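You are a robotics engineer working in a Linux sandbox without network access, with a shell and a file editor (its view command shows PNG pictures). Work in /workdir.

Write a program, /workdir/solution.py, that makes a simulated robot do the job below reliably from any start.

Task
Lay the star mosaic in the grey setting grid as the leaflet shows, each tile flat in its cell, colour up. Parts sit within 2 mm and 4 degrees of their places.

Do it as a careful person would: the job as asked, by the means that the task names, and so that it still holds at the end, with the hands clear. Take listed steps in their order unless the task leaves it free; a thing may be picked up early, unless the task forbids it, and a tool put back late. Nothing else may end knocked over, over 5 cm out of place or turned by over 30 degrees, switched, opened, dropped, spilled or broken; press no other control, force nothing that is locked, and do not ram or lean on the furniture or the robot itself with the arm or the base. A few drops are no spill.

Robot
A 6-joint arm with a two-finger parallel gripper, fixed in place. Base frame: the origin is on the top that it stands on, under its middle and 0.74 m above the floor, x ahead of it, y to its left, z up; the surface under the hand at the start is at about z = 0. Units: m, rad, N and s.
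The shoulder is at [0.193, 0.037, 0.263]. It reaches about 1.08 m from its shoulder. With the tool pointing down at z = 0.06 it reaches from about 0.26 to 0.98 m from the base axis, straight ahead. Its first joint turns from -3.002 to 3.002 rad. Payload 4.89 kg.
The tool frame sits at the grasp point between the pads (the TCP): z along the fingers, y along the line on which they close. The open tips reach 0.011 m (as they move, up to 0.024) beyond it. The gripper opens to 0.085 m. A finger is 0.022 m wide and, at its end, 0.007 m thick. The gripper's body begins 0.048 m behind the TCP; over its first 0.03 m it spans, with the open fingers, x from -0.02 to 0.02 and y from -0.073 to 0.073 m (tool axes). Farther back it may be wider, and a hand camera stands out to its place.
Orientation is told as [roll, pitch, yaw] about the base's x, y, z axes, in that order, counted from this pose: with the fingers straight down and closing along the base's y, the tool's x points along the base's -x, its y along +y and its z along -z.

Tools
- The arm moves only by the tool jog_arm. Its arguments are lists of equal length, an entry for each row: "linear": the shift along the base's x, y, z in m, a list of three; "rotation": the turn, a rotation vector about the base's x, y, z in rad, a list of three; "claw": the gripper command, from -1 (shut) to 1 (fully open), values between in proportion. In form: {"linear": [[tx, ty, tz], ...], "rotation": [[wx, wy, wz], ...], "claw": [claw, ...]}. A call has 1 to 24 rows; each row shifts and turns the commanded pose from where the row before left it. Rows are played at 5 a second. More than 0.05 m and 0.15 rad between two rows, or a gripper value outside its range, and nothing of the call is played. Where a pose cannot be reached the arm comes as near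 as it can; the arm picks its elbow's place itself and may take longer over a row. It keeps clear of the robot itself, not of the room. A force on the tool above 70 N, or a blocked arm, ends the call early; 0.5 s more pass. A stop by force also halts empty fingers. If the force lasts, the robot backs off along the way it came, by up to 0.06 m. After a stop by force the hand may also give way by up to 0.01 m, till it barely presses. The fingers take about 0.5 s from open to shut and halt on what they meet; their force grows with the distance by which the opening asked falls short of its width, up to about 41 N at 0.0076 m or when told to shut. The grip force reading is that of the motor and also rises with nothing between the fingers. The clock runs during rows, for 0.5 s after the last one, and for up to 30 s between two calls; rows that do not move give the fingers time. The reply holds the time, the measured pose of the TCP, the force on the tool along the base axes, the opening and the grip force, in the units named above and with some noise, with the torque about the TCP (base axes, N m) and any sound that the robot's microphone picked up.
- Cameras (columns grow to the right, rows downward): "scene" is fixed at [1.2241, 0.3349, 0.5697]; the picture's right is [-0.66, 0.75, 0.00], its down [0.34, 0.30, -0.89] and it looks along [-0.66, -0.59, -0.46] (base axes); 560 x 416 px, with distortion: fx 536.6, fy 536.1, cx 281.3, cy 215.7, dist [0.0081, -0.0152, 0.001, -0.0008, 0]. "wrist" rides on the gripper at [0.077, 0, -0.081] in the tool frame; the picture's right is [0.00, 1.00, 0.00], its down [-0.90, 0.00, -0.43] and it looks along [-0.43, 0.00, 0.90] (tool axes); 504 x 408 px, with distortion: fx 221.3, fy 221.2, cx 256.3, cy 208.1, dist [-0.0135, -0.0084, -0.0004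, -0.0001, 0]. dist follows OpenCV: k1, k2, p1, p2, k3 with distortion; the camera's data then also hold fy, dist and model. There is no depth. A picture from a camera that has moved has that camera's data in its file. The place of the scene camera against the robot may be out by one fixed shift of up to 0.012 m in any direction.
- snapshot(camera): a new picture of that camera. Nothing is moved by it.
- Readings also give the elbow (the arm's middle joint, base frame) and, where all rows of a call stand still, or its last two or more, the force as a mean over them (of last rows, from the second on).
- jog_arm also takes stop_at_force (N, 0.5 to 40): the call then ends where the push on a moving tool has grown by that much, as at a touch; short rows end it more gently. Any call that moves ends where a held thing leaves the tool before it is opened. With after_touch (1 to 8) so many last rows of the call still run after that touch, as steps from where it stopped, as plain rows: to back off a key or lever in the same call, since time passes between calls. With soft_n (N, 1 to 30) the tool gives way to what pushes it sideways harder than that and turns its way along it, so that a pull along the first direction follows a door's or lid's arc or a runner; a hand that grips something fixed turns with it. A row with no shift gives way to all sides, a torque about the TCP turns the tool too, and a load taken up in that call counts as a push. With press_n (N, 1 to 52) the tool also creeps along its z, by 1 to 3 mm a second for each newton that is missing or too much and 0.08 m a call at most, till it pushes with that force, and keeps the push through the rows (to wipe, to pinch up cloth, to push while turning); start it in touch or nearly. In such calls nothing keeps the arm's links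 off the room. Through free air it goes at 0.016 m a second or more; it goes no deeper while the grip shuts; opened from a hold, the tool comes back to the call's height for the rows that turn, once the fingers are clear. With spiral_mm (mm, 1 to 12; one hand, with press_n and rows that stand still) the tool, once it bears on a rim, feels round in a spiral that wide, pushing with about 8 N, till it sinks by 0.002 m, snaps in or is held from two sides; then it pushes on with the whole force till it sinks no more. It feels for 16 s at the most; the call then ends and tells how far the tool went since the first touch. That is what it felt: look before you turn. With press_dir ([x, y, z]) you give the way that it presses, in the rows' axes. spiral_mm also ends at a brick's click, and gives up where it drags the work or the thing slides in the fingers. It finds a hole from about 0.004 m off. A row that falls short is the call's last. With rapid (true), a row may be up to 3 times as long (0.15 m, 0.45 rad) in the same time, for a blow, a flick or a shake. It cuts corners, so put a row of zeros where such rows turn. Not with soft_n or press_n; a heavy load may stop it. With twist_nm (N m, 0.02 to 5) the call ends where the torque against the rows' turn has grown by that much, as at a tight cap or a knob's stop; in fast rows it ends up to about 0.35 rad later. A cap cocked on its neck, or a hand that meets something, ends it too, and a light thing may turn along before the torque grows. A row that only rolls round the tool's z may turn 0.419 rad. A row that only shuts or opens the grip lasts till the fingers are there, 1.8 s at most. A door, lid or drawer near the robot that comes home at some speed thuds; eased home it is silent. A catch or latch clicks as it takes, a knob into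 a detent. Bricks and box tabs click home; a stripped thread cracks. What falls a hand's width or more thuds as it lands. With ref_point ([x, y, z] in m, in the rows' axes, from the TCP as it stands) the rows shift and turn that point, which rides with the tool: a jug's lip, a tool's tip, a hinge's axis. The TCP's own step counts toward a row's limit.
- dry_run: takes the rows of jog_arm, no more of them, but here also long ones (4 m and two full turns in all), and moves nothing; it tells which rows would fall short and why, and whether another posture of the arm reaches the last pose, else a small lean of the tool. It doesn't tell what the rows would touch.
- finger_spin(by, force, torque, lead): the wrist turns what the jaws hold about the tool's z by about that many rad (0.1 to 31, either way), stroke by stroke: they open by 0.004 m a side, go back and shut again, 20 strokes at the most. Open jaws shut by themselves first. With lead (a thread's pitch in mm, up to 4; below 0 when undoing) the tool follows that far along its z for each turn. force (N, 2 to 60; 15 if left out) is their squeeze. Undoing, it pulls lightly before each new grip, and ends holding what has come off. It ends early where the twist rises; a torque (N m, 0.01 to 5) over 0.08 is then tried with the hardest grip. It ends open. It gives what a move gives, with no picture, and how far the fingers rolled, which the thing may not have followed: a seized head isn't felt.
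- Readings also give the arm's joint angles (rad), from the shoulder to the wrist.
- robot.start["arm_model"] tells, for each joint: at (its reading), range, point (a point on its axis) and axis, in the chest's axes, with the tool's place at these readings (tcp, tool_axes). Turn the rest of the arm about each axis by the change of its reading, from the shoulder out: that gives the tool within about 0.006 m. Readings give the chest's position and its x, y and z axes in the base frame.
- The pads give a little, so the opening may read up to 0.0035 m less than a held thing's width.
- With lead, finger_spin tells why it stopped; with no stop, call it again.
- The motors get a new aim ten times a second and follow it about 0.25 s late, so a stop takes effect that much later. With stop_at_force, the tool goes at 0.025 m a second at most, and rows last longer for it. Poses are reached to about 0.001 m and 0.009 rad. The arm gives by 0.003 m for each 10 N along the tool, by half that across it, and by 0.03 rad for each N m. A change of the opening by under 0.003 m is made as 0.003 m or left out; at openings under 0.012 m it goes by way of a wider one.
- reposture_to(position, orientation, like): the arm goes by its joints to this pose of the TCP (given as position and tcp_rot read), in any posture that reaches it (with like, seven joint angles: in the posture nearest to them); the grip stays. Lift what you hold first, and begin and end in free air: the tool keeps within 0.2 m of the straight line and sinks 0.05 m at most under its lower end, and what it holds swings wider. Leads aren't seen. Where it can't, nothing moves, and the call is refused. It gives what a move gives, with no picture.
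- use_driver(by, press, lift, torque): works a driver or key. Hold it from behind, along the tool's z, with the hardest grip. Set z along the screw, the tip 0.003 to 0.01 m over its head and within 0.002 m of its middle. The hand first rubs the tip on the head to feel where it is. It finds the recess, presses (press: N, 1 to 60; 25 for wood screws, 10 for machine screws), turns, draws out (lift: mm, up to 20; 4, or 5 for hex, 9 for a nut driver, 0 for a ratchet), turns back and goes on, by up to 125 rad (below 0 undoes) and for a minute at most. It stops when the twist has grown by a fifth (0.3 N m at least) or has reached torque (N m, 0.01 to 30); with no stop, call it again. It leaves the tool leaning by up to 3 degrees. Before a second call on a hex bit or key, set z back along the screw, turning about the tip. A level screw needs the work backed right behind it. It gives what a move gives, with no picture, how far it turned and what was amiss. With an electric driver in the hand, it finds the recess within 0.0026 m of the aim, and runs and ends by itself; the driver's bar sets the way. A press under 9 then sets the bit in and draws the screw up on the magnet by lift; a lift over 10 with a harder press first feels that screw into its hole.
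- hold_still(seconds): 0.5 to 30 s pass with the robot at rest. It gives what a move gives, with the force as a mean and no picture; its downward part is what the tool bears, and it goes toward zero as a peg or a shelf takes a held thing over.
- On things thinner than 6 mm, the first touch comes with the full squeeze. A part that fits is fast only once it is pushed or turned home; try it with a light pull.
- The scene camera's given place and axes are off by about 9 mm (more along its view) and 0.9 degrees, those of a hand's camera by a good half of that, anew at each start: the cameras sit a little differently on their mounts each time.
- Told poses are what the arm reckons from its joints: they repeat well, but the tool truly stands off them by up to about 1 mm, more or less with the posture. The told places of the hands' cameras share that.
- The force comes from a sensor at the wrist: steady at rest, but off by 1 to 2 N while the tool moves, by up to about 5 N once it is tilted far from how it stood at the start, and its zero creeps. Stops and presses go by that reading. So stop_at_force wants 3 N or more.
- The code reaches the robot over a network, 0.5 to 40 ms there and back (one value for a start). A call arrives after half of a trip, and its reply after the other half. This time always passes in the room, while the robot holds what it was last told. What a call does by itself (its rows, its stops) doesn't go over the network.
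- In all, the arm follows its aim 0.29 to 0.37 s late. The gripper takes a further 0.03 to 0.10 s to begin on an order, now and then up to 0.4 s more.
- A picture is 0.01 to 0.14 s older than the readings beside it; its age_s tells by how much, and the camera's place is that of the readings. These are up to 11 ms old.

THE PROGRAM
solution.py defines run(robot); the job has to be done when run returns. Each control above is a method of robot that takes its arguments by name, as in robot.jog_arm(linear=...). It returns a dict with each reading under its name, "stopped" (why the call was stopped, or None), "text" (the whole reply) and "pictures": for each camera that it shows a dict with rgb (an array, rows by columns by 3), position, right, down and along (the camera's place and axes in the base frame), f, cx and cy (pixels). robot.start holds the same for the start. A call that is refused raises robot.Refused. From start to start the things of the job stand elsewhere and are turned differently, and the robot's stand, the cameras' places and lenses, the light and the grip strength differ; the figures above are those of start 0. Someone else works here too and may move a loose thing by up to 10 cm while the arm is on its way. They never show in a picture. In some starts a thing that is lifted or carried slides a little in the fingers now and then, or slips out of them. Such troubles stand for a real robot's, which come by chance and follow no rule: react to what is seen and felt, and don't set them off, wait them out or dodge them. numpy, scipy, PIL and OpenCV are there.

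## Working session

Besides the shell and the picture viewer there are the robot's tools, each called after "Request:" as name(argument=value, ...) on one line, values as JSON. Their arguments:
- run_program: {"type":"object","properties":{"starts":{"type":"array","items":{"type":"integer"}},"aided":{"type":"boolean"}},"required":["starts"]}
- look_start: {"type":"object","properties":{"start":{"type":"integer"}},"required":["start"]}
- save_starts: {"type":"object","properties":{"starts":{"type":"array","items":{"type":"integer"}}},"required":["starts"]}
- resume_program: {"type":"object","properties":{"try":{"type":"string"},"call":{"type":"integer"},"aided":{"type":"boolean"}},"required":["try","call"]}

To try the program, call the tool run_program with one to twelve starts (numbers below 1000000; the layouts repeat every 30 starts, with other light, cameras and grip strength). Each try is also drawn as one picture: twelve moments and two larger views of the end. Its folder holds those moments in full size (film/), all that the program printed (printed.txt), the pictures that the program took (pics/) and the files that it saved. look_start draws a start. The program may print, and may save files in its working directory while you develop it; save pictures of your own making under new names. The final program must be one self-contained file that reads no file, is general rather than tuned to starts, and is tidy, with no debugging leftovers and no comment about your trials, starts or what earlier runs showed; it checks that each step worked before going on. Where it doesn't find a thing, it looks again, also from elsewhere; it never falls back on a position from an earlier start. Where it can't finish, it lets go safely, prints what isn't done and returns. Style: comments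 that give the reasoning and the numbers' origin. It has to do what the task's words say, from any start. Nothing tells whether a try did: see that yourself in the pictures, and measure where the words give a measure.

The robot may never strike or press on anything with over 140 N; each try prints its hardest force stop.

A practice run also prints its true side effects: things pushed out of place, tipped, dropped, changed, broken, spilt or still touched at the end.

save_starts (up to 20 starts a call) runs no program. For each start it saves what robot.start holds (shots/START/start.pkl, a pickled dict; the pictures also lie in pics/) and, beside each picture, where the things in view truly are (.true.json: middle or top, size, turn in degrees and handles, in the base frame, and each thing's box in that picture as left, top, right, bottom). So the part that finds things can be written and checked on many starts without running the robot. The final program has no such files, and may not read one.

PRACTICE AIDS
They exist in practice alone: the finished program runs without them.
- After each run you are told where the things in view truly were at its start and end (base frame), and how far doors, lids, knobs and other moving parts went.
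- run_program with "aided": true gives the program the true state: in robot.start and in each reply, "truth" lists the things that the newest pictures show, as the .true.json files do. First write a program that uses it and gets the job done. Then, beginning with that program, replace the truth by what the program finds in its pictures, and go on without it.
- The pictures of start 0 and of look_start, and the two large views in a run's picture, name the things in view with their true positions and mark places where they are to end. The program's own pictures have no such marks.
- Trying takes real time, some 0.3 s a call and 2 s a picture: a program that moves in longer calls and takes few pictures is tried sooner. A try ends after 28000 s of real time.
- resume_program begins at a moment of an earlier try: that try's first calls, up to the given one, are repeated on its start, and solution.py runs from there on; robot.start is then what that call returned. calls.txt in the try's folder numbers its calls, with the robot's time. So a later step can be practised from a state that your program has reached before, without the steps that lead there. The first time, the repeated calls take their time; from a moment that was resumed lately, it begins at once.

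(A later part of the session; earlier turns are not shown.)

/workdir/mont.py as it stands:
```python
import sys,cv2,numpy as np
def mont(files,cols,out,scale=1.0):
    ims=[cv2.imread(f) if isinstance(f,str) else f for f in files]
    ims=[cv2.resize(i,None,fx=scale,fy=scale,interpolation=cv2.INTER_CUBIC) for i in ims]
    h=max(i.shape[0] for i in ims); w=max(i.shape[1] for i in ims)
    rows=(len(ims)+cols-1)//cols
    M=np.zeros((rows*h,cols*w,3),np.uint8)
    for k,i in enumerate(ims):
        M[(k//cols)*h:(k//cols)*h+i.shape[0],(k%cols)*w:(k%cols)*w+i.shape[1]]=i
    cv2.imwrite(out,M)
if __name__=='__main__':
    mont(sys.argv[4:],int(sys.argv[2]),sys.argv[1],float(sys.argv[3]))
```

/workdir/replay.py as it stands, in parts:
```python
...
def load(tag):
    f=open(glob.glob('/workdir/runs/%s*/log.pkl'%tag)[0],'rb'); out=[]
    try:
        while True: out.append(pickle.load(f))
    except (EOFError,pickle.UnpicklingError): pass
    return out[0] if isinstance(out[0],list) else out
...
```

```bash
cd /workdir; cat parts/50_arm.py parts/40_grid.py
```

```text
# ---------------------------------------------------------------- moving
class Trouble(Exception):
    """A step did not work out; the hand is safe and the step may be tried anew."""


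class Stuck(Exception):
    """The job cannot be carried on."""


# Whatever travels stays this high: the laid tiles reach 41 mm, a stray one on them 57 mm.
TRAVEL_Z = 0.062
# The hand behind the fingers (body, camera and the box opposite it), as seen in pictures.
# The points are 2 cm apart, so that no edge of the leaflet gets far between them.
HAND_BULK = np.vstack([
    box(np.linspace(-0.04, 0.04, 5), np.linspace(-0.05, 0.05, 6), np.linspace(-0.16, -0.08, 5)),
    box(np.linspace(-0.068, 0.1, 9), (-0.016, 0.016), (-0.062, -0.08, -0.1))])
JOINT_RADIUS, ELBOW_RADIUS = 0.06, 0.08
# Parts of the robot's stand, as measured in pictures, and places from which to see under it.
SLAB = box((-0.2, 0.16), (-0.21, 0.14), (0.07, 0.10))
POLE = box((-0.16, -0.07), (-0.19, -0.1), (0.1, 1.5))
UNDER_SLAB = at_height([(0.02, -0.18), (0.13, -0.15), (0.13, 0.08), (0.05, 0.12)], 0.02)
LEAFLET_FENCE = 4           # among the fences, the leaflet's follows the robot's own four
ROW_GRAIN = np.array([1e-4] * 3 + [np.radians(0.01)] * 3)   # the robot rounds each row to this


def fence(corners, margin):
    """The planes that bound a convex solid, moved outward by `margin`."""
    return ConvexHull(corners).equations - [0, 0, 0, margin]


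def clearance(points, fences):
    """No more than the points' least distance from these solids; negative inside one."""
    return min((points @ planes[:, :3].T + planes[:, 3]).max(1).min() for planes in fences)


def robot_solids(shoulder):
    """The robot's pedestal, the slab on it, its column and the pole behind that."""
    ring = np.array([turn_z(k * np.pi / 6)[:, 0] for k in range(12)])
    column = at_height(shoulder, 0.1) + 0.075 * ring
    return [np.vstack([0.11 * ring, 0.11 * ring + 0.07 * UP]),
            SLAB, np.vstack([column, column + 0.24 * UP]), POLE]


class Arm:
    """The robot with its newest readings. Rows add up on the commanded pose, so that is
    kept track of as `aim`; `arrived` is where the last journey ended. `load` holds the
    corners of a carried tile, in the tool frame. On its way, all of the hand and its load
    stay above `level`."""

    def __init__(self, robot):
        self.robot = robot
        self.kinematics = Kinematics(robot.start)
        self.fences = [fence(solid, 0.005) for solid in robot_solids(self.kinematics.shoulder)]
        # With its wrist folded inward, the upright tool gets no higher than 0.25 m.
        self.folding_places = [at_height(self.kinematics.shoulder + radius * turn_z(way)[:, 0], 0.2)
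                               for way in np.arange(-1.4, 1.41, 0.2) for radius in (0.36, 0.44)]
        self.mount, self.gains = np.zeros(6), np.ones(3)
        self.load, self.level = np.zeros((0, 3)), TRAVEL_Z
        self.asked = MAX_OPENING
        self.note(robot.start)
        self.aim, self.arrived, self.landings = self.pose, self.pose, 1

    def note(self, reading):
        self.reading = reading
        self.pose = tool_pose(reading)
        self.opening = reading["gripper_width"]
        self.force = np.array(reading["wrist_force"])  #DEV
        self.joints = np.array(reading["joint angles"])[self.kinematics.used]
        self.posture = OUTWARD if self.joints[4] > 0 else INWARD

    def bearing(self, point):
        return np.arctan2(*(point - self.kinematics.shoulder)[1::-1])

    def look(self):
        picture = self.robot.snapshot(camera="wrist")["pictures"]["wrist"]
        return View(picture, self.reading, self.mount, self.gains)

    @staticmethod
    def rows(poses, step, swing=0.13):
        """Shifts and turns, no larger than `step` and `swing`, that lead through `poses`."""
        rows = []
        for before, after in zip(poses, poses[1:]):
            change = np.r_[after.p - before.p, turn_of(after.R @ before.R.T)]
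            count = int(max(np.linalg.norm(change[:3]) / step,
                            np.linalg.norm(change[3:]) / swing)) + 1
            rows += [change / count] * count
        return np.array(rows)

    def arguments(self, rows):
        return dict(linear=rows[:, :3].tolist(), rotation=rows[:, 3:].tolist(),
                    claw=[2 * self.asked / MAX_OPENING - 1] * len(rows))

    def play(self, rows, opening=None, **options):
        """Returns whether the arm was stopped, or fell short."""
        if opening is not None:
            self.asked = float(np.clip(opening, 0, MAX_OPENING))
        rows = np.diff(np.rint(np.cumsum(rows, 0) / ROW_GRAIN), axis=0, prepend=0) * ROW_GRAIN
        # A last row at rest lets the arm, which follows 0.35 s late, settle for the readings.
        rows = np.vstack([rows, np.zeros(6)])
        for first in range(0, len(rows), 24):
            self.note(self.robot.jog_arm(**self.arguments(rows[first:first + 24]), **options))
            if self.reading["stopped"]:
                break
        for row in rows:
            self.aim = Pose(turn(row[3:]) @ self.aim.R, self.aim.p + row[:3])
        off = self.aim.inverse() @ self.pose
        stopped = bool(self.reading["stopped"]) or np.linalg.norm(off.p) > 0.005
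        # After a stop only the readings tell the commanded pose. The joints' dead band puts
        # each landing up to 0.5 mm beside it, so the landings since then are averaged.
        self.landings = 1 if stopped or "press_n" in options else min(self.landings + 1, 8)
        self.aim = self.aim.nudged(np.r_[turn_of(off.R), off.p] / self.landings)
        return stopped

    def move(self, poses, opening=None, step=0.045):
        """Go through `poses` in straight lines."""
        if self.play(self.rows([self.aim] + poses, step), opening):
            why = (self.reading["stopped"] or "short of its aim").split(";")[0]
            raise Trouble(f"the arm did not get through ({why})")

    def feel(self, target, opening=None, slow=0.012):
        """Go to `target`, the last `slow` of the way in 2 mm rows, which stop gently.
        Returns whether it touched something, with 4 N, twice the sensor's error in motion."""
        way = target.p - self.aim.p
        near = target.shifted(-unit(way) * min(slow, np.linalg.norm(way)))
        rows = np.vstack([self.rows([self.aim, near], 0.02), self.rows([near, target], 0.002)])
        return self.play(rows, opening, stop_at_force=4)

    def rise(self, first=0.0):
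        """Go up to the level of travel: by `first` straight up, then back along the tool's
        axis, and straight up again where the arm cannot go farther back. If neither will do,
        it leaves by the way it came."""
        start, outline = self.aim.shifted(first * UP), self.outline(self.opening)
        height = max(0, self.level - start(outline)[:, 2].min())
        for share in (1, 0.6, 0.3, 0):
            corner = start.shifted(share * height * start.R[:, 2] / start.R[2, 2])
            path = [start, corner, corner.shifted((1 - share) * height * UP)]
            if start.tilt < 0.05 or height < 0.002 or (
                    self.can_stand(path[1:], self.posture, outline) and self.in_reach(path, ())):
                break
        else:
            back = self.arrived.shifted(max(0, self.level - self.arrived(outline)[:, 2].min()) * UP)
            path = [start, start.shifted(height / 2 * UP), back]
        self.move(path, step=0.02)

    def grip(self, opening):
        self.move([self.aim], opening)

    def outline(self, opening):
        parts = hand_boxes(opening)
        between = [(link[:-4] + link[4:]) / 2 for link in parts[2:]]
        return np.vstack(parts + between + [HAND_BULK, self.load])

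    def clear_joints(self, pose, posture, outline, margin=0.0):
        """The joint angles for this pose if the arm can stand there, else None."""
        solution = self.kinematics.solve(pose, posture)
        if solution is None or not self.kinematics.allows(solution[0]):
            return None
        joints, (elbow, *wrist) = solution
        links = np.vstack([np.linspace(elbow, wrist[0], 5), wrist])
        if (clearance(pose(outline), self.fences) > margin
                and clearance(links, self.fences) > JOINT_RADIUS
                and clearance(elbow[None], self.fences) > ELBOW_RADIUS
                and links[:, 2].min() > TRAVEL_Z + JOINT_RADIUS):
            return joints
        return None

    def can_stand(self, poses, posture, outline, margin=0.0):
        return all(self.clear_joints(pose, posture, outline, margin) is not None for pose in poses)

    def in_reach(self, path, then):
        """The robot's own word on this path, which also covers its links meeting each other."""
        picked = [path[k] for k in np.unique(np.linspace(0, len(path) - 1, 12).astype(int))]
        rows = self.rows([self.aim, *picked, *then], 1.0, 2.0)
        return "fall short" not in self.robot.dry_run(**self.arguments(rows))["text"]

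    def paths(self, target, outline):
        """Clear paths to `target` in the present posture, the lowest first. They follow the
        joints' straight line, so the wrist unwinds within its range, but at a set height."""
        ends = [self.kinematics.solve(pose, self.posture) for pose in (self.aim, target)]
        first, last = (self.joints if end is None else end[0] for end in ends)
        count = int(max(np.abs(last - first).max() / 0.11,
                        np.linalg.norm(target.p - self.aim.p) / 0.035)) + 1
        shares = np.arange(1, count + 1) / count
        poses = [self.kinematics.pose_at(first + share * (last - first)) for share in shares]
        # The path keeps 12 mm more room than it must, if it can. Where the arm has been
        # stopped outside its own bounds, it has two steps to get back into them.
        room = min(clearance(pose(outline), self.fences) for pose in (self.aim, target)) - 0.002
        checked = 1 if self.can_stand([self.aim], self.posture, outline, room) else 3
        for margin, floor in itertools.product((0.012, 0), (self.level, 0.12, 0.2, 0.31)):
            path = []
            for share, pose in zip(np.r_[0, shares], [self.aim] + poses):
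                z = max(self.aim.p[2] + share * (target.p[2] - self.aim.p[2]),
                        floor - (outline @ pose.R[2]).min())
                path.append(Pose(pose.R, at_height(pose.p, z)))
            if self.can_stand(path[checked:], self.posture, outline, min(margin, room)):
                # The arm cuts corners, so it rests a row where the path turns up or down.
                rise = [path[0]] * 2 if path[0].p[2] > self.aim.p[2] + 0.004 else []
                sink = [path[-1], target] if path[-1].p[2] > target.p[2] + 0.004 else []
                yield rise + path[1:] + sink

    def travel(self, target, posture, opening=None, then=()):
        """Go to `target` by a clear path, provided that the poses `then` can follow it.
        Returns whether there was such a path."""
        outline = self.outline(self.opening if opening is None else opening)
        if not self.can_stand([target, *then], posture, outline):
            return False
        if posture != self.posture and not self.change_posture(posture):
            return False
        for path in itertools.islice(self.paths(target, outline), 2):
            if self.in_reach(path, then):
                self.move(path, opening)
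                self.arrived = target
                return True
        return False

    def change_posture(self, posture):
        """Fold the wrist over at the nearest place that has room for it. The robot picks its
        own way, up to 0.2 m from that place, and the wrist stands out by 0.15 m more."""
        outline = self.outline(self.opening)

        def cost(point):
            lack = max(0, 0.35 - clearance(point[None], self.fences[LEAFLET_FENCE:]))
            return abs(self.bearing(point) - self.joints[0]) + 100 * lack

        for point in sorted(self.folding_places, key=cost):
            poses = [Pose(turn_z(self.bearing(point) - side * np.pi / 2) @ TOOL_DOWN, point)
                     for side in (self.posture, posture)]
            first, last = (self.clear_joints(pose, side, outline)
                           for pose, side in zip(poses, (self.posture, posture)))
            if first is None or last is None:
                continue
            swing = [self.kinematics.pose_at(joints) for joints in np.linspace(first, last, 13)]
            if (min(clearance(pose(outline), self.fences) for pose in swing) < 0.03
                    or not self.travel(poses[0], self.posture)):
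                continue
            with contextlib.suppress(self.robot.Refused):
                if self.go_by_joints(poses[1], last):
                    return self.posture == posture
                # Something is in the way here, so the arm goes back and keeps off this place.
                self.folding_places = [other for other in self.folding_places
                                       if np.linalg.norm(other - point) > 0.15]
                self.go_by_joints(poses[0], first)
                raise Trouble("the arm was stopped while folding its wrist")
        return False

    def go_by_joints(self, pose, joints):
        """Returns whether the arm got there."""
        angles = Rotation.from_matrix(pose.R @ TOOL_DOWN).as_euler("xyz")
        self.note(self.robot.reposture_to(position=pose.p.tolist(), orientation=angles.tolist(),
                                          like=self.kinematics.as_read(joints)))
        self.aim, self.landings = self.pose, 1
        return not self.reading["stopped"]


# ---------------------------------------------------------------- finding the grid
RIB_EDGE, PLATE_EDGE, WOOD_EDGE = 0, 1, 2


def grid_edges():
    """Sample points on the grid's edges: foot, crest, outward direction and sort of edge.
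    A rib shows as a dark band, bounded on each side by its foot or its crest."""
    rows = []
    for start, end in at_height(RIBS, 0.0):
        for outward in np.outer((1, -1), np.cross(unit(end - start), UP)):
            for share in np.linspace(0.22, 0.78, max(2, int(np.linalg.norm(end - start) / 0.008))):
                point = start + share * (end - start)
                rows.append((point + RIB_FOOT * outward,
                             point + RIB_TOP * outward + RIB_HIGH * UP, outward, RIB_EDGE))
    for sort, half, z in ((PLATE_EDGE, PLATE_HALF, 0.0), (WOOD_EDGE, WOOD_HALF, -WOOD_BELOW)):
        for y in np.linspace(-0.93, 0.93, 24) * half:
            rows.append(((half, y, z), (half, y, z), (1, 0, 0), sort))
    feet, crests, outwards, sorts = (np.array(column, float) for column in zip(*rows))
    return [np.vstack([part @ quarter.T for quarter in QUARTERS])
            for part in (feet, crests, outwards)] + [np.tile(sorts, 4)]


GRID_EDGES = grid_edges()


def grid_matches(view, grid, hidden, reach):
    """Seek each edge point within `reach` px of where the grid's pose puts it.
    Returns (model points, pixels found, normals) and the number of points sought."""
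    feet, crests, outwards, sorts = GRID_EDGES
    world, outward = grid(feet), outwards @ grid.R.T
    normals = view.across(world, outward, np.cross(outward, UP))
    by_crest = ((view.project(grid(crests)) - view.project(world)) * normals).sum(1) > 0
    points = np.where(by_crest[:, None], crests, feet)
    pixels = view.project(grid(points))
    sight = view.camera.p - world
    # The plate's and the wood's edges are sharp only where their side walls face away.
    sought = (view.shows(pixels, hidden) & (unit(sight)[:, 2] > 0.45)
              & ((sorts == RIB_EDGE) | ((sight * outward).sum(1) < -0.01)))
    points, pixels, normals, sorts = (a[sought] for a in (points, pixels, normals, sorts))
    if len(points) == 0:
        return (points, pixels, normals), 0
    steps = profile_steps(reach)
    rgb = view.profiles(view.rgb, pixels, normals, steps)
    # Outward, the floor is lighter than a rib, wood less blue than the plate, and the table
    # less yellow than the wood, in shadow and in glare alike.
    weights = np.array([(1 / 3, 1 / 3, 1 / 3), (0.5, 0, -1), (0, -1, 0.5)])[sorts.astype(int)]
    rising = (rgb * weights[:, None]).sum(2)
    slopes = rising[:, 4:] - rising[:, :-4]
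    place, height, is_peak = peak_places(slopes, steps, slopes.argmax(1))
    found = is_peak & (height > 4)
    return (points[found], (pixels + place[:, None] * normals)[found], normals[found]), len(points)


def misfits(view, matches, pose, camera=None):
    points, pixels, normals = matches
    return ((view.project(pose(points), camera) - pixels) * normals).sum(1)


def refine_grid(view, grid, hidden, reaches, spread):
    """The grid's yaw, x, y and z from one view, held to `grid` within about `spread`.
    Also returns the share and the number of the edge points that then fit."""
    prior, step = grid, np.zeros(4)
    scale = np.array([spread / PLATE_HALF, spread, spread, spread / 5])
    hidden = grown(hidden, 3)
    for reach in reaches:
        matches, sought = grid_matches(view, grid, hidden, reach)
        if len(matches[0]) < 12:
            return prior, 0.0, 0

        def residuals(x):
            pose = prior.nudged(np.r_[0, 0, x * scale])
            return np.r_[misfits(view, matches, pose) / max(0.3, reach / 4), x]

        fit = least_squares(residuals, step, loss="cauchy")
        step = fit.x
        grid = prior.nudged(np.r_[0, 0, step * scale])
    fitting = int((np.abs(misfits(view, matches, grid)) < 0.7).sum())
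    return grid, fitting / sought, fitting


def grid_drawing(laid, yaw, step):
    """The grid as seen from above with the tiles `laid` in it, in rough colours."""
    fine = step / 3
    half = 3 * int(0.124 / step) + 1
    image = np.full((2 * half + 1, 2 * half + 1, 3), (85, 62, 52), np.float32)

    def spots(points):
        return np.int32(((at_height(points, 0) @ turn_z(yaw).T)[:, :2] / fine + half) * 8)

    for size, rgb in ((WOOD_HALF, (135, 110, 75)), (PLATE_HALF, (150, 150, 140))):
        square = size * np.array([(1, 1), (-1, 1), (-1, -1), (1, -1)])
        cv2.fillConvexPoly(image, spots(square), rgb, shift=3)
    for kind, index in laid:
        cv2.fillConvexPoly(image, spots(kind.cells[index](kind.corners)), kind.rgb.tolist(),
                           shift=3)
    ribs = [spots(at_height(rib, 0) @ quarter.T) for quarter in QUARTERS for rib in RIBS]
    cv2.polylines(image, ribs, False, (45, 45, 45), max(1, round(0.003 / fine)), shift=3)
    return cv2.resize(image, None, fx=1 / 3, fy=1 / 3, interpolation=cv2.INTER_AREA)


def detail(image, valid=None):
    """What is left of a picture without its slow shading, on a ratio scale."""
    image = np.log(np.maximum(image, 0) + 20)
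    weight = np.ones(image.shape[:2], np.float32) if valid is None else np.float32(valid)
    weight = weight[..., None]
    level = cv2.GaussianBlur(image * weight, (0, 0), 3) / (
        cv2.GaussianBlur(weight, (0, 0), 3)[..., None] + 1e-6)
    return cv2.GaussianBlur((image - level) * weight, (0, 0), 0.7)


def search_grid(view, laid, yaws):
    """Slide a drawing of the grid over the flattened picture. Returns its pose, or None."""
    step = 0.0025
    below = view.on_level([view.centre], FLOOR_Z)[0]
    flat, valid, world = view.from_above(view.rgb, view.hand, below, 0.6, step,
                                         FLOOR_Z + RIB_HIGH / 2)
    flat = detail(flat, valid)
    best = (0.0,)
    for yaw in yaws:
        drawing = detail(grid_drawing(laid, yaw, step))
        # A floor under the picture's energy keeps blank regions from scoring.
        energy = cv2.matchTemplate((flat ** 2).sum(2), np.ones(drawing.shape[:2], np.float32),
                                   cv2.TM_CCORR)
        own = (drawing ** 2).sum()
        scores = cv2.matchTemplate(flat, drawing, cv2.TM_CCORR) / np.sqrt(
            own * np.maximum(energy, 0.05 * own))
        row, column = np.unravel_index(scores.argmax(), scores.shape)
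        half = drawing.shape[0] // 2
        best = max(best, (scores[row, column], yaw, *world[row + half, column + half, :2]))
    if best[0] < 0.3:
        return None
    return flat_pose([best[2], best[3], FLOOR_Z], best[1])


def calibrate(views, grid, mount):
    """The camera's mount and the grid's pose that fit all these views of the empty grid.
    Also returns the share of the edge points that fit."""
    x = np.r_[mount, np.zeros(6)]
    # Priors: the stated errors of the mount; the grid is level and at its height to a hair.
    scale = np.array([0.015] * 3 + [0.007] * 3 + [0.002, 0.002, 1, 1, 1, 0.002])
    matches = []
    for view in views:
        view.set_mount(mount)
        # The mount's error can put the grid several ribs off, so each view finds it by itself.
        own = search_grid(view, [], [grid.yaw]) or grid
        own = refine_grid(view, own, grown(view.hand, 8), (7, 4, 2.5), 0.02)[0]
        matches.append(grid_matches(view, own, grown(view.hand, 12), 2.5)[0])
    for reach in (4, 2.5, 1.5, 1.5):
        def residuals(x):
            pose = grid.nudged(x[6:])
            return np.concatenate([misfits(view, own, pose, view.told.nudged(x[:6]))
                                   / max(0.3, reach / 4) for view, own in zip(views, matches)]
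                                  + [3 * x / scale])

        x = least_squares(residuals, x, loss="soft_l1", x_scale=1e-3).x
        for view in views:
            view.set_mount(x[:6])
        found = [grid_matches(view, grid.nudged(x[6:]), grown(view.hand, 4), reach)
                 for view in views]
        matches = [own for own, _ in found]
    grid = grid.nudged(x[6:])
    fitting = sum((np.abs(misfits(view, own, grid)) < 0.7).sum()
                  for view, own in zip(views, matches))
    return x[:6], grid, fitting / max(1, sum(sought for _, sought in found))


def white_balance(views, grid):
    """Gains for red, green and blue that make the floor of the empty grid a neutral grey."""
    spots = grid(np.array([cell.p * [1, 1, 0] for kind in KINDS for cell in kind.cells]))
    shares = []
    for view in views:
        pixels = view.project(spots)
        columns, rows = np.rint(pixels[view.shows(pixels, grown(view.hand, 8))]).astype(int).T
        colours = cv2.blur(view.rgb, (5, 5))[rows, columns]
        shares.append(colours / colours.mean(1, keepdims=True))
    return 1 / np.median(np.vstack(shares), 0)
```

```bash
cd /workdir; for s in 272 279; do echo "== $s"; ls runs/034_start$s; tail -40 runs/034_start$s/calls.txt | cut -c1-220; ls runs/034_start$s/pics | tail -20; done
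```

```text
== 272
calls.txt
film
film.png
pics
printed.txt
solution.py
585 956.9 s jog_arm
586 956.9 s snapshot
587 957.1 s dry_run
588 960.9 s jog_arm
589 965.8 s jog_arm
590 967.0 s jog_arm
591 967.1 s dry_run
592 968.9 s jog_arm
593 969.0 s dry_run
594 972.1 s jog_arm
595 976.4 s jog_arm
596 977.7 s jog_arm
597 978.9 s jog_arm
598 980.8 s jog_arm
599 980.8 s dry_run
600 986.3 s jog_arm
601 989.1 s jog_arm
602 994.0 s reposture_to
603 994.0 s dry_run
604 997.2 s jog_arm
605 997.3 s snapshot
606 997.5 s dry_run
607 998.5 s jog_arm
608 1002.4 s jog_arm
609 1003.5 s jog_arm
610 1006.1 s jog_arm
611 1007.4 s jog_arm
612 1009.2 s jog_arm
613 1009.3 s dry_run
614 1011.9 s jog_arm
615 1012.0 s snapshot
616 1014.5 s jog_arm
617 1015.9 s jog_arm
618 1016.1 s dry_run
619 1018.8 s jog_arm
620 1023.1 s jog_arm
621 1024.4 s jog_arm
622 1025.6 s jog_arm
623 1027.5 s jog_arm
624 1029.0 s jog_arm
570_wrist.json
570_wrist.png
580_wrist.json
580_wrist.png
591_wrist.json
591_wrist.png
601_wrist.json
601_wrist.png
617_wrist.json
617_wrist.png
627_wrist.json
627_wrist.png
638_wrist.json
638_wrist.png
641_wrist.json
641_wrist.png
661_wrist.json
661_wrist.png
672_wrist.json
672_wrist.png
== 279
calls.txt
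film
film.png
pics
printed.txt
solution.py
547 903.4 s snapshot
548 903.6 s dry_run
549 904.6 s jog_arm
550 908.3 s jog_arm
551 909.3 s jog_arm
552 912.0 s jog_arm
553 913.3 s jog_arm
554 915.1 s jog_arm
555 915.2 s dry_run
556 917.8 s jog_arm
557 917.8 s snapshot
558 919.0 s jog_arm
559 921.2 s jog_arm
560 922.5 s jog_arm
561 923.8 s jog_arm
562 925.0 s jog_arm
563 927.1 s jog_arm
564 928.8 s jog_arm
565 928.8 s dry_run
566 930.7 s jog_arm
567 930.7 s snapshot
568 930.8 s dry_run
569 931.9 s jog_arm
570 935.6 s jog_arm
571 936.6 s jog_arm
572 939.1 s jog_arm
573 940.4 s jog_arm
574 942.2 s jog_arm
575 942.2 s dry_run
576 945.5 s jog_arm
577 945.5 s snapshot
578 947.3 s jog_arm
579 948.8 s jog_arm
580 948.9 s dry_run
581 951.9 s jog_arm
582 956.0 s jog_arm
583 957.3 s jog_arm
584 958.6 s jog_arm
585 960.4 s jog_arm
586 961.9 s jog_arm
536_wrist.json
536_wrist.png
546_wrist.json
546_wrist.png
556_wrist.json
556_wrist.png
567_wrist.json
567_wrist.png
580_wrist.json
580_wrist.png
591_wrist.json
591_wrist.png
601_wrist.json
601_wrist.png
611_wrist.json
611_wrist.png
621_wrist.json
621_wrist.png
632_wrist.json
632_wrist.png
```

```bash
cd /workdir; cat > /tmp/m.py <<'E'
import cv2,sys,json,numpy as np
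ims=[]
for s,cs in (("272",(641,661,672)),("279",(611,621,632))):
    row=[]
    for c in cs:
        im=cv2.imread(f"runs/034_start{s}/pics/{c}_wrist.png"); row.append(im)
        j=json.load(open(f"runs/034_start{s}/pics/{c}_wrist.json")); print(s,c,j)
    ims.append(np.hstack(row))
cv2.imwrite("v/a.png",np.vstack(ims))
E
python /tmp/m.py; cat replay.py; cat t_end.py
```

```text
272 641 {'position': [0.6831, -0.1917, 0.2144], 'right': [-0.4743, 0.8804, 0.0024], 'down': [0.7931, 0.426, 0.4353], 'along': [0.3821, 0.2084, -0.9003], 'f': 221.3, 'cx': 256.3, 'cy': 208.1, 'fy': 221.2, 'dist': [-0.0135, -0.0084, -0.0004, -0.0001, 0], 'model': 'radial', 'age_s': 0.042}
272 661 {'position': [0.3717, -0.2895, 0.1755], 'right': [-1.0, -0.0062, -0.0001], 'down': [-0.0055, 0.9028, 0.4301], 'along': [-0.0025, 0.4301, -0.9028], 'f': 221.3, 'cx': 256.3, 'cy': 208.1, 'fy': 221.2, 'dist': [-0.0135, -0.0084, -0.0004, -0.0001, 0], 'model': 'radial', 'age_s': 0.042}
272 672 {'position': [0.3645, -0.0369, 0.1555], 'right': [-0.7434, -0.6689, 0.0024], 'down': [-0.603, 0.6717, 0.4304], 'along': [-0.2895, 0.3185, -0.9027], 'f': 221.3, 'cx': 256.3, 'cy': 208.1, 'fy': 221.2, 'dist': [-0.0135, -0.0084, -0.0004, -0.0001, 0], 'model': 'radial', 'age_s': 0.044}
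279 611 {'position': [0.4846, 0.0817, 0.1576], 'right': [0.703, -0.7111, 0.0091], 'down': [-0.6446, -0.6319, 0.4303], 'along': [-0.3003, -0.3084, -0.9026], 'f': 221.3, 'cx': 256.3, 'cy': 208.1, 'fy': 221.2, 'dist': [-0.0135, -0.0084, -0.0004, -0.0001, 0], 'model': 'radial', 'age_s': 0.044}
279 621 {'position': [0.6399, 0.0734, 0.177], 'right': [0.7078, -0.7064, 0.0008], 'down': [-0.6387, -0.6394, 0.4281], 'along': [-0.3019, -0.3035, -0.9037], 'f': 221.3, 'cx': 256.3, 'cy': 208.1, 'fy': 221.2, 'dist': [-0.0135, -0.0084, -0.0004, -0.0001, 0], 'model': 'radial', 'age_s': 0.039}
279 632 {'position': [0.3441, 0.1909, 0.1551], 'right': [0.7006, -0.7135, 0.0059], 'down': [-0.6455, -0.6304, 0.4312], 'along': [-0.3039, -0.3059, -0.9022], 'f': 221.3, 'cx': 256.3, 'cy': 208.1, 'fy': 221.2, 'dist': [-0.0135, -0.0084, -0.0004, -0.0001, 0], 'model': 'radial', 'age_s': 0.031}
import pickle,glob,cv2,numpy as np
def unstrip(r):
    if isinstance(r,dict) and 'pictures' in r:
        r=dict(r); r['pictures']={k:{**v,'rgb':cv2.imdecode(v['rgb'],1)} for k,v in r['pictures'].items()}
    return r
def load(tag):
    f=open(glob.glob('/workdir/runs/%s*/log.pkl'%tag)[0],'rb'); out=[]
    try:
        while True: out.append(pickle.load(f))
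    except (EOFError,pickle.UnpicklingError): pass
    return out[0] if isinstance(out[0],list) else out
def shots(tag):
    """(index, last reading, snapshot reply, last mark)"""
    log=load(tag); out=[]; reading=log[0][2]; mark=None
    for i,(n,kw,r) in enumerate(log):
        if n=='mark': mark=r
        elif n=='snapshot': out.append((i,reading,unstrip(r),mark))
        elif 'position' in r: reading=r
    return out
class End(BaseException): pass
class Replay:
    class Refused(Exception): pass
    def __init__(s,tag):
        s.log=[e for e in load(tag) if e[0]!='mark']; s.start=unstrip(s.log[0][2]); s.i=0
    def mark(s,*a): pass
    def __getattr__(s,name):
        def call(**kw):
            s.i+=1
            if s.i>=len(s.log) or s.log[s.i][0]!=name: raise End('diverged at %d: %s'%(s.i,name))
            r=s.log[s.i][2]
            if 'refused' in r: raise s.Refused(r['refused'])
            return unstrip(r)
        return call
"""t_end.py out cols scale run s1 s2..: the last scene frame of each film"""
import sys,cv2,glob
from mont import mont
ims=[]
for s in sys.argv[5:]:
    im=cv2.imread(sorted(glob.glob('runs/%s_start%s/film/*'%(sys.argv[4],s)))[-1])[100:,:].copy(); cv2.putText(im,s,(5,25),0,.8,(0,255,255),2); ims.append(im)
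mont(ims,int(sys.argv[2]),sys.argv[1],float(sys.argv[3]))
```

View /workdir/v/a.png

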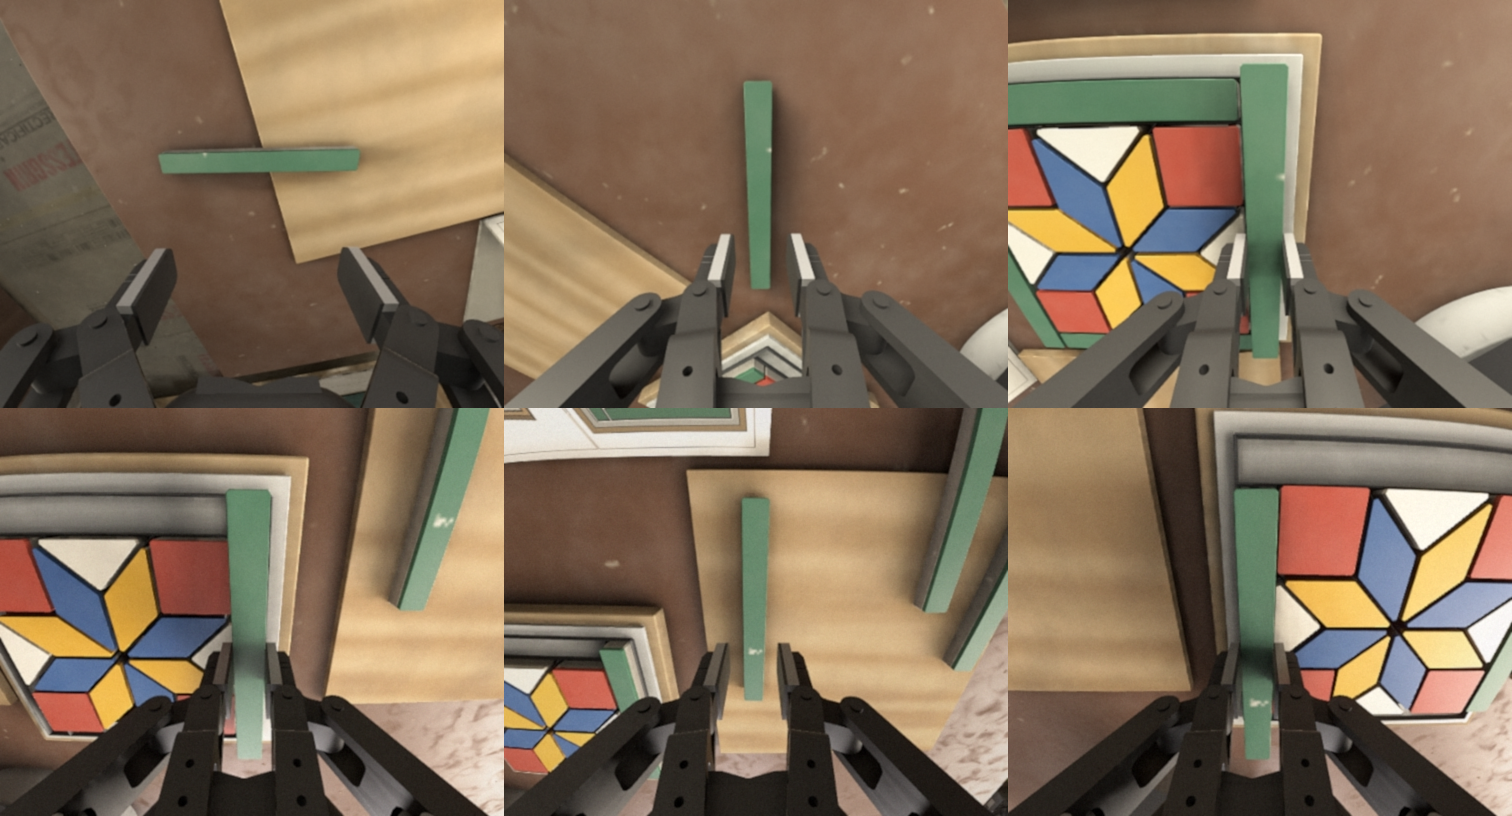

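```bash
cd /workdir; cat runs/034_start265/calls.txt | sed -n 60,200p | awk '{printf "%s:%s:%s ", $1,$2,$4}'; echo; ls runs/034_start265/pics | grep png | tr '\n' ' '; cat parts/30_view.py parts/20_kinematics.py
```

```text
60:77.2:jog_arm 61:77.2:dry_run 62:80.4:jog_arm 63:80.4:snapshot 64:80.7:dry_run 65:81.7:jog_arm 66:85.4:jog_arm 67:86.4:jog_arm 68:88.8:jog_arm 69:90.1:jog_arm 70:91.7:jog_arm 71:91.7:dry_run 72:95.0:jog_arm 73:95.0:snapshot 74:96.1:jog_arm 75:99.2:jog_arm 76:100.4:jog_arm 77:101.6:jog_arm 78:102.8:jog_arm 79:104.9:jog_arm 80:106.5:jog_arm 81:106.8:dry_run 82:110.4:jog_arm 83:110.4:snapshot 84:110.5:dry_run 85:114.4:jog_arm 86:114.4:snapshot 87:114.8:dry_run 88:118.6:jog_arm 89:123.2:jog_arm 90:124.3:jog_arm 91:125.5:jog_arm 92:125.5:dry_run 93:127.3:jog_arm 94:127.5:dry_run 95:130.9:jog_arm 96:134.9:jog_arm 97:136.2:jog_arm 98:137.4:jog_arm 99:137.4:dry_run 100:139.2:jog_arm 101:139.3:dry_run 102:140.9:jog_arm 103:140.9:snapshot 104:141.1:dry_run 105:142.1:jog_arm 106:145.8:jog_arm 107:146.9:jog_arm 108:149.3:jog_arm 109:150.5:jog_arm 110:152.4:jog_arm 111:152.4:dry_run 112:157.2:jog_arm 113:157.2:snapshot 114:158.4:jog_arm 115:161.4:jog_arm 116:163.0:jog_arm 117:164.3:jog_arm 118:165.5:jog_arm 119:167.5:jog_arm 120:169.1:jog_arm 121:169.5:dry_run 122:173.1:jog_arm 123:173.1:snapshot 124:173.3:dry_run 125:176.4:jog_arm 126:176.4:snapshot 127:176.7:dry_run 128:181.6:jog_arm 129:186.4:jog_arm 130:187.6:jog_arm 131:188.8:jog_arm 132:188.8:dry_run 133:190.9:jog_arm 134:191.3:dry_run 135:192.3:jog_arm 136:192.3:snapshot 137:192.4:dry_run 138:196.0:jog_arm 139:196.0:snapshot 140:196.4:dry_run 141:200.2:jog_arm 142:200.2:snapshot 143:203.8:jog_arm 144:205.2:jog_arm 145:206.2:dry_run 146:210.2:jog_arm 147:210.2:snapshot 148:210.3:dry_run 149:215.8:jog_arm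 150:219.0:jog_arm 151:219.0:snapshot 152:221.2:jog_arm 153:222.7:jog_arm 154:223.8:dry_run 155:224.8:jog_arm 156:224.8:snapshot 157:225.0:dry_run 158:230.4:jog_arm 159:233.9:jog_arm 160:233.9:snapshot 161:237.1:jog_arm 162:238.6:jog_arm 163:239.6:dry_run 164:241.2:jog_arm 165:241.2:snapshot 166:241.5:dry_run 167:246.9:jog_arm 168:248.7:jog_arm 169:248.7:snapshot 170:251.5:jog_arm 171:252.9:jog_arm 172:253.4:dry_run 173:254.4:jog_arm 174:254.4:snapshot 175:254.6:dry_run 176:260.0:jog_arm 177:263.3:jog_arm 178:263.3:snapshot 179:265.6:jog_arm 180:267.0:jog_arm 181:267.8:dry_run 182:269.0:jog_arm 183:269.0:snapshot 184:269.2:dry_run 185:273.2:jog_arm 186:273.2:snapshot 187:275.9:jog_arm 188:277.3:jog_arm 189:278.1:dry_run 190:280.9:jog_arm 191:280.9:snapshot 192:281.1:dry_run 193:286.5:jog_arm 194:289.8:jog_arm 195:289.8:snapshot 196:292.6:jog_arm 197:294.1:jog_arm 198:294.7:dry_run 199:295.8:jog_arm 200:295.8:snapshot 
000_scene.png 000_wrist.png 004_wrist.png 008_wrist.png 012_wrist.png 015_wrist.png 019_wrist.png 022_wrist.png 026_wrist.png 029_wrist.png 033_wrist.png 037_wrist.png 040_wrist.png 044_wrist.png 048_wrist.png 051_wrist.png 064_wrist.png 076_wrist.png 088_wrist.png 100_wrist.png 104_wrist.png 124_wrist.png 136_wrist.png 148_wrist.png 151_wrist.png 162_wrist.png 165_wrist.png 169_wrist.png 175_wrist.png 179_wrist.png 185_wrist.png 189_wrist.png 195_wrist.png 199_wrist.png 205_wrist.png 209_wrist.png 215_wrist.png 218_wrist.png 224_wrist.png 228_wrist.png 234_wrist.png 238_wrist.png 243_wrist.png 248_wrist.png 253_wrist.png 258_wrist.png 263_wrist.png 266_wrist.png 272_wrist.png 276_wrist.png 281_wrist.png 286_wrist.png 291_wrist.png 295_wrist.png 301_wrist.png 305_wrist.png 310_wrist.png 314_wrist.png 319_wrist.png 323_wrist.png 329_wrist.png 333_wrist.png 338_wrist.png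 343_wrist.png 348_wrist.png 352_wrist.png 357_wrist.png 361_wrist.png 366_wrist.png 370_wrist.png 375_wrist.png 380_wrist.png 385_wrist.png 388_wrist.png 393_wrist.png 397_wrist.png 403_wrist.png 407_wrist.png 412_wrist.png 416_wrist.png 422_wrist.png 426_wrist.png 431_wrist.png 434_wrist.png 

# ---------------------------------------------------------------- pictures
class View:
    """One picture, with the readings of the tool and its fingers when it was taken."""

    def __init__(self, picture, reading, mount=None, gains=1.0):
        self.rgb = np.float32(picture["rgb"] * gains)
        self.size = np.array(self.rgb.shape[1::-1])
        self.focal = np.array([picture["f"], picture.get("fy", picture["f"])])
        self.centre = np.array([picture["cx"], picture["cy"]])
        self.dist = np.array(picture.get("dist", np.zeros(5)), float)
        axes = np.column_stack([picture["right"], picture["down"], picture["along"]])
        self.told = Pose(Rotation.from_matrix(axes).as_matrix(), picture["position"])
        self.tool = tool_pose(reading)
        self.opening = reading["gripper_width"]
        if mount is not None:
            # The wrist camera's axes tell the tool's turn more finely than the reading does.
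            self.tool = Pose(self.told.R @ CAMERA_ON_TOOL.R.T, self.tool.p)
            self.told = self.tool @ CAMERA_ON_TOOL
        self.set_mount(np.zeros(6) if mount is None else mount)

    def set_mount(self, mount):
        """`mount` is the camera's small turn and shift from where it is told to be."""
        self.camera = self.told.nudged(mount)
        self.hand = self.outline([self.tool(part) for part in hand_boxes(self.opening)])

    def project(self, points, camera=None):
        camera = camera or self.camera
        local = (points - camera.p) @ camera.R
        depth = np.maximum(local[..., 2], 1e-3)
        # Far outside the picture the distortion polynomial would fold points back into it.
        x, y = np.clip(local[..., 0] / depth, -50, 50), np.clip(local[..., 1] / depth, -50, 50)
        r2 = np.minimum(x * x + y * y, 3.0)
        k1, k2, p1, p2, k3 = self.dist
        radial = 1 + r2 * (k1 + r2 * (k2 + r2 * k3))
        return np.stack([x * radial + 2 * p1 * x * y + p2 * (r2 + 2 * x * x),
                         y * radial + 2 * p2 * x * y + p1 * (r2 + 2 * y * y)],
                        -1) * self.focal + self.centre

    def on_level(self, pixels, z):
        """Where the rays through these pixels meet the level z."""
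        ideal = (np.asarray(pixels, float).reshape(-1, 1, 2) - self.centre) / self.focal
        rays = at_height(cv2.undistortPoints(ideal, np.eye(3), self.dist)[:, 0], 1.0)
        rays = rays @ self.camera.R.T
        return self.camera.p + rays * (z - self.camera.p[2]) / np.minimum(rays[:, 2:], -0.05)

    def rise(self, point):
        """The shift that raises `point` by one unit along the camera's ray through it."""
        return (self.camera.p - point) / (self.camera.p[2] - point[2])

    def faces(self, pose):
        return unit(self.camera.p - pose.p) @ pose.R[:, 2] > 0.3

    def outline(self, solids, margin=0):
        """The mask of the pixels that these convex solids cover."""
        mask = np.zeros(self.rgb.shape[:2], np.uint8)
        for solid in solids:
            # What reaches behind the camera is cut off 30 mm ahead of it.
            depth = (solid - self.camera.p) @ self.camera.R[:, 2] - 0.03
            ahead, behind = np.flatnonzero(depth > 0), np.flatnonzero(depth <= 0)
            cuts = [solid[a] + (solid[b] - solid[a]) * depth[a] / (depth[a] - depth[b])
                    for a, b in itertools.product(ahead, behind)]
            if len(ahead):
                hull = cv2.convexHull(np.int32(self.project(np.vstack([solid[ahead], *cuts])) * 8))
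                cv2.fillConvexPoly(mask, hull, 1, shift=3)
        return grown(mask, margin)

    def shows(self, pixels, hidden, border=3):
        inside = np.all((pixels > border) & (pixels < self.size - 1 - border), -1)
        index = np.where(inside[..., None], np.rint(pixels), 0).astype(int)
        return inside & (hidden[index[..., 1], index[..., 0]] == 0)

    @staticmethod
    def profiles(image, pixels, normals, steps):
        """The image across edges: a row for each pixel, averaged over 3 px along the edge."""
        along = normals[:, ::-1] * [-1, 1]
        centre = pixels[:, None] + steps[None, :, None] * normals[:, None]
        rows = [np.float32(centre + shift * along[:, None]) for shift in (-1, 0, 1)]
        return sum(cv2.remap(image, row[..., 0], row[..., 1], cv2.INTER_CUBIC,
                             borderMode=cv2.BORDER_REPLICATE) for row in rows) / 3

    def across(self, points, outward, along):
        """Unit normals in the picture of edges through `points`, turned to the outer side."""
        pixels = self.project(points)
        tangent = unit(self.project(points + 1e-3 * along) - pixels)
        normals = tangent[:, ::-1] * [-1, 1]
        side = ((self.project(points + 1e-3 * outward) - pixels) * normals).sum(1)
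        return normals * np.where(side < 0, -1, 1)[:, None]

    def likeness(self, kind):
        """How much each pixel looks like this kind of tile: by its hue, which shadows leave
        alone, or for white by its weakest channel, less any colour, on a ratio scale."""
        if kind.tint is None:
            grey = np.maximum(self.rgb.min(2) - np.ptp(self.rgb, axis=2), 0)
            return 1.2 * np.log((grey + 30) / 125)
        return self.rgb @ kind.tint / (self.rgb.sum(2) + 25)

    def body_maps(self, kind, hidden, plate):
        """Four maps for finding a tile whichever way up. The first is 1 where a pixel may show
        such a tile, grey or glazed, the second where it shows its glaze. The third is the log
        of the brightness, and the fourth is 0 where nothing can be told."""
        red, green, _ = np.moveaxis(self.rgb, 2, 0)
        light = self.rgb.sum(2) + 25
        # In table and wood, red exceeds green by 4 % of the brightness; in a tile, by 1 %.
        body = np.clip((0.04 - (red - green) / light) / 0.025, 0, 1)
        # The grid's plate is a neutral grey, while in a tile red exceeds blue by 2 %.
        soft = cv2.GaussianBlur(self.rgb, (0, 0), 0.8)
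        warm = np.clip(((soft[..., 0] - soft[..., 2]) / light - 0.006) / 0.012, 0, 1)
        body *= np.where(self.outline([plate], 1) & (soft.max(2) < 240), warm, 1)
        for other in KINDS:
            if other.tint is not None:
                body[self.likeness(other) > other.least + 0.15] = 1 if other is kind else 0.3
        glaze = np.zeros_like(body)
        if kind.tint is not None:
            excess = self.likeness(kind) - kind.least
            glaze = np.clip(0.45 + 2 * excess, 0, 1)
            body = np.maximum(body, np.clip(1 + excess / 0.15, 0, 1) * (kind.least < 0.3))
        body = np.where(hidden, 0.5, body)
        return np.float32(np.dstack([body, glaze, np.log(light), hidden == 0]))

    def from_above(self, image, hidden, centre, half, step, z):
        """An image laid flat on the level z (rows go along y), where it is valid, and the
        place of each of its points."""
        ticks = np.arange(-half, half + step / 2, step)
        world = at_height(np.stack(np.meshgrid(ticks + centre[0], ticks + centre[1]), -1), z)
        pixels = np.float32(self.project(world))
        flat = cv2.remap(image, pixels[..., 0], pixels[..., 1], cv2.INTER_LINEAR)
        return flat, self.shows(pixels, grown(hidden, 4)), world


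def grown(mask, margin):
    if margin == 0:
        return mask
    return cv2.dilate(mask, cv2.getStructuringElement(cv2.MORPH_ELLIPSE, (2 * margin + 1,) * 2))


PROFILE_STEP = 0.25


def profile_steps(reach):
    return np.arange(-reach - 0.75, reach + 0.76, PROFILE_STEP)


def peak_places(slopes, steps, index):
    """Sub-sample places of the peaks `index` in rows of slopes, and whether they are peaks."""
    rows = np.arange(len(slopes))
    index = np.clip(index, 1, slopes.shape[1] - 2)
    before, peak, after = (slopes[rows, index + k] for k in (-1, 0, 1))
    shift = 0.5 * (before - after) / np.minimum(before - 2 * peak + after, -1e-6)
    return (steps[2:-2][index] + PROFILE_STEP * np.clip(shift, -1, 1), peak,
            (peak >= before) & (peak >= after))


# ---------------------------------------------------------------- kinematics
OUTWARD, INWARD = 1, -1     # the hand stands beyond the wrist, or is folded in before it


class Kinematics:
    """The arm's joints in closed form, with the link lengths taken from its own model."""

    def __init__(self, start):
        model = start["arm_model"]
        axes = np.array(model["axis"], float)
        self.used = np.flatnonzero(np.linalg.norm(axes, axis=1) > 0.5)
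        self.count = len(axes)
        points, axes = np.array(model["point"])[self.used], axes[self.used]
        self.low, self.high = np.array(model["range"])[self.used].T
        self.shoulder = points[0] + start["chest position"]
        self.upper, self.fore = (np.linalg.norm(np.cross(points[k + 1] - points[k], axes[1]))
                                 for k in (1, 2))
        self.aside = (points[4] - points[0]) @ axes[1]
        self.wrist = abs((points[5] - points[4]) @ axes[4])
        self.hand = (model["tcp"] - points[4]) @ axes[5]

    def solve(self, pose, posture):
        """Joint angles (elbow up) and the places of the elbow and of the three wrist joints,
        or None where the links cannot meet."""
        x, z = pose.R[:, 0], pose.R[:, 2]
        last = pose.p - self.hand * z
        dx, dy, _ = last - self.shoulder
        radius = np.hypot(dx, dy)
        if radius <= self.aside:
            return None
        swing = np.arctan2(dy, dx) - np.arcsin(self.aside / radius)
        ahead = np.array([np.cos(swing), np.sin(swing), 0.0])
        side = np.array([-ahead[1], ahead[0], 0.0])
        axis = posture * unit(np.cross(side, z))
        middle = last + self.wrist * axis
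        first = middle - self.aside * side
        out, up = (first - self.shoulder) @ ahead, first[2] - self.shoulder[2]
        cosine = (out ** 2 + up ** 2 - self.upper ** 2 - self.fore ** 2) / (
            2 * self.upper * self.fore)
        if abs(cosine) >= 1:
            return None
        bend = np.arccos(cosine)
        lift = np.arctan2(out, up) - np.arctan2(self.fore * np.sin(bend),
                                                self.upper + self.fore * cosine)
        centre = (self.low[3] + self.high[3]) / 2
        pitch = centre + wrap(lift + bend - np.arctan2(axis[2], -axis @ ahead) - centre)
        roll = np.arctan2(np.cross(axis, x) @ z, axis @ x)
        joints = np.array([swing, lift, bend, pitch, posture * angle_of(side @ z), roll])
        elbow = self.shoulder + self.upper * (np.sin(lift) * ahead + np.cos(lift) * UP)
        return joints, np.array([elbow, first, middle, last])

    def pose_at(self, joints):
        swing, lift, bend, pitch, fold, roll = joints
        ahead = np.array([np.cos(swing), np.sin(swing), 0.0])
        side = np.array([-ahead[1], ahead[0], 0.0])
        first = self.shoulder + sum(length * (np.sin(angle) * ahead + np.cos(angle) * UP)
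                                    for length, angle in ((self.upper, lift),
                                                          (self.fore, lift + bend)))
        axis = -np.cos(lift + bend - pitch) * ahead + np.sin(lift + bend - pitch) * UP
        z = np.cos(fold) * side + np.sin(fold) * np.cross(axis, side)
        x = np.cos(roll) * axis + np.sin(roll) * np.cross(z, axis)
        return Pose(np.column_stack([x, np.cross(z, x), z]),
                    first + self.aside * side - self.wrist * axis + self.hand * z)

    def allows(self, joints):
        """Inside the ranges with a margin. The elbow stays 0.15 rad from straight, and short
        of 2.75 rad, just past which the wrist meets the shoulder. The upper arm leans back
        by 0.22 rad at the most, as the robot keeps it off the pole behind."""
        return (np.all(joints > self.low + 0.08) and np.all(joints < self.high - 0.08)
                and joints[1] > -0.22 and 0.15 < joints[2] < 2.75
                and 0.45 < abs(joints[4]) < np.pi - 0.45 and abs(joints[5]) < 2.9)

    def as_read(self, joints):
        reading = np.zeros(self.count)
        reading[self.used] = joints
        return reading.tolist()
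```

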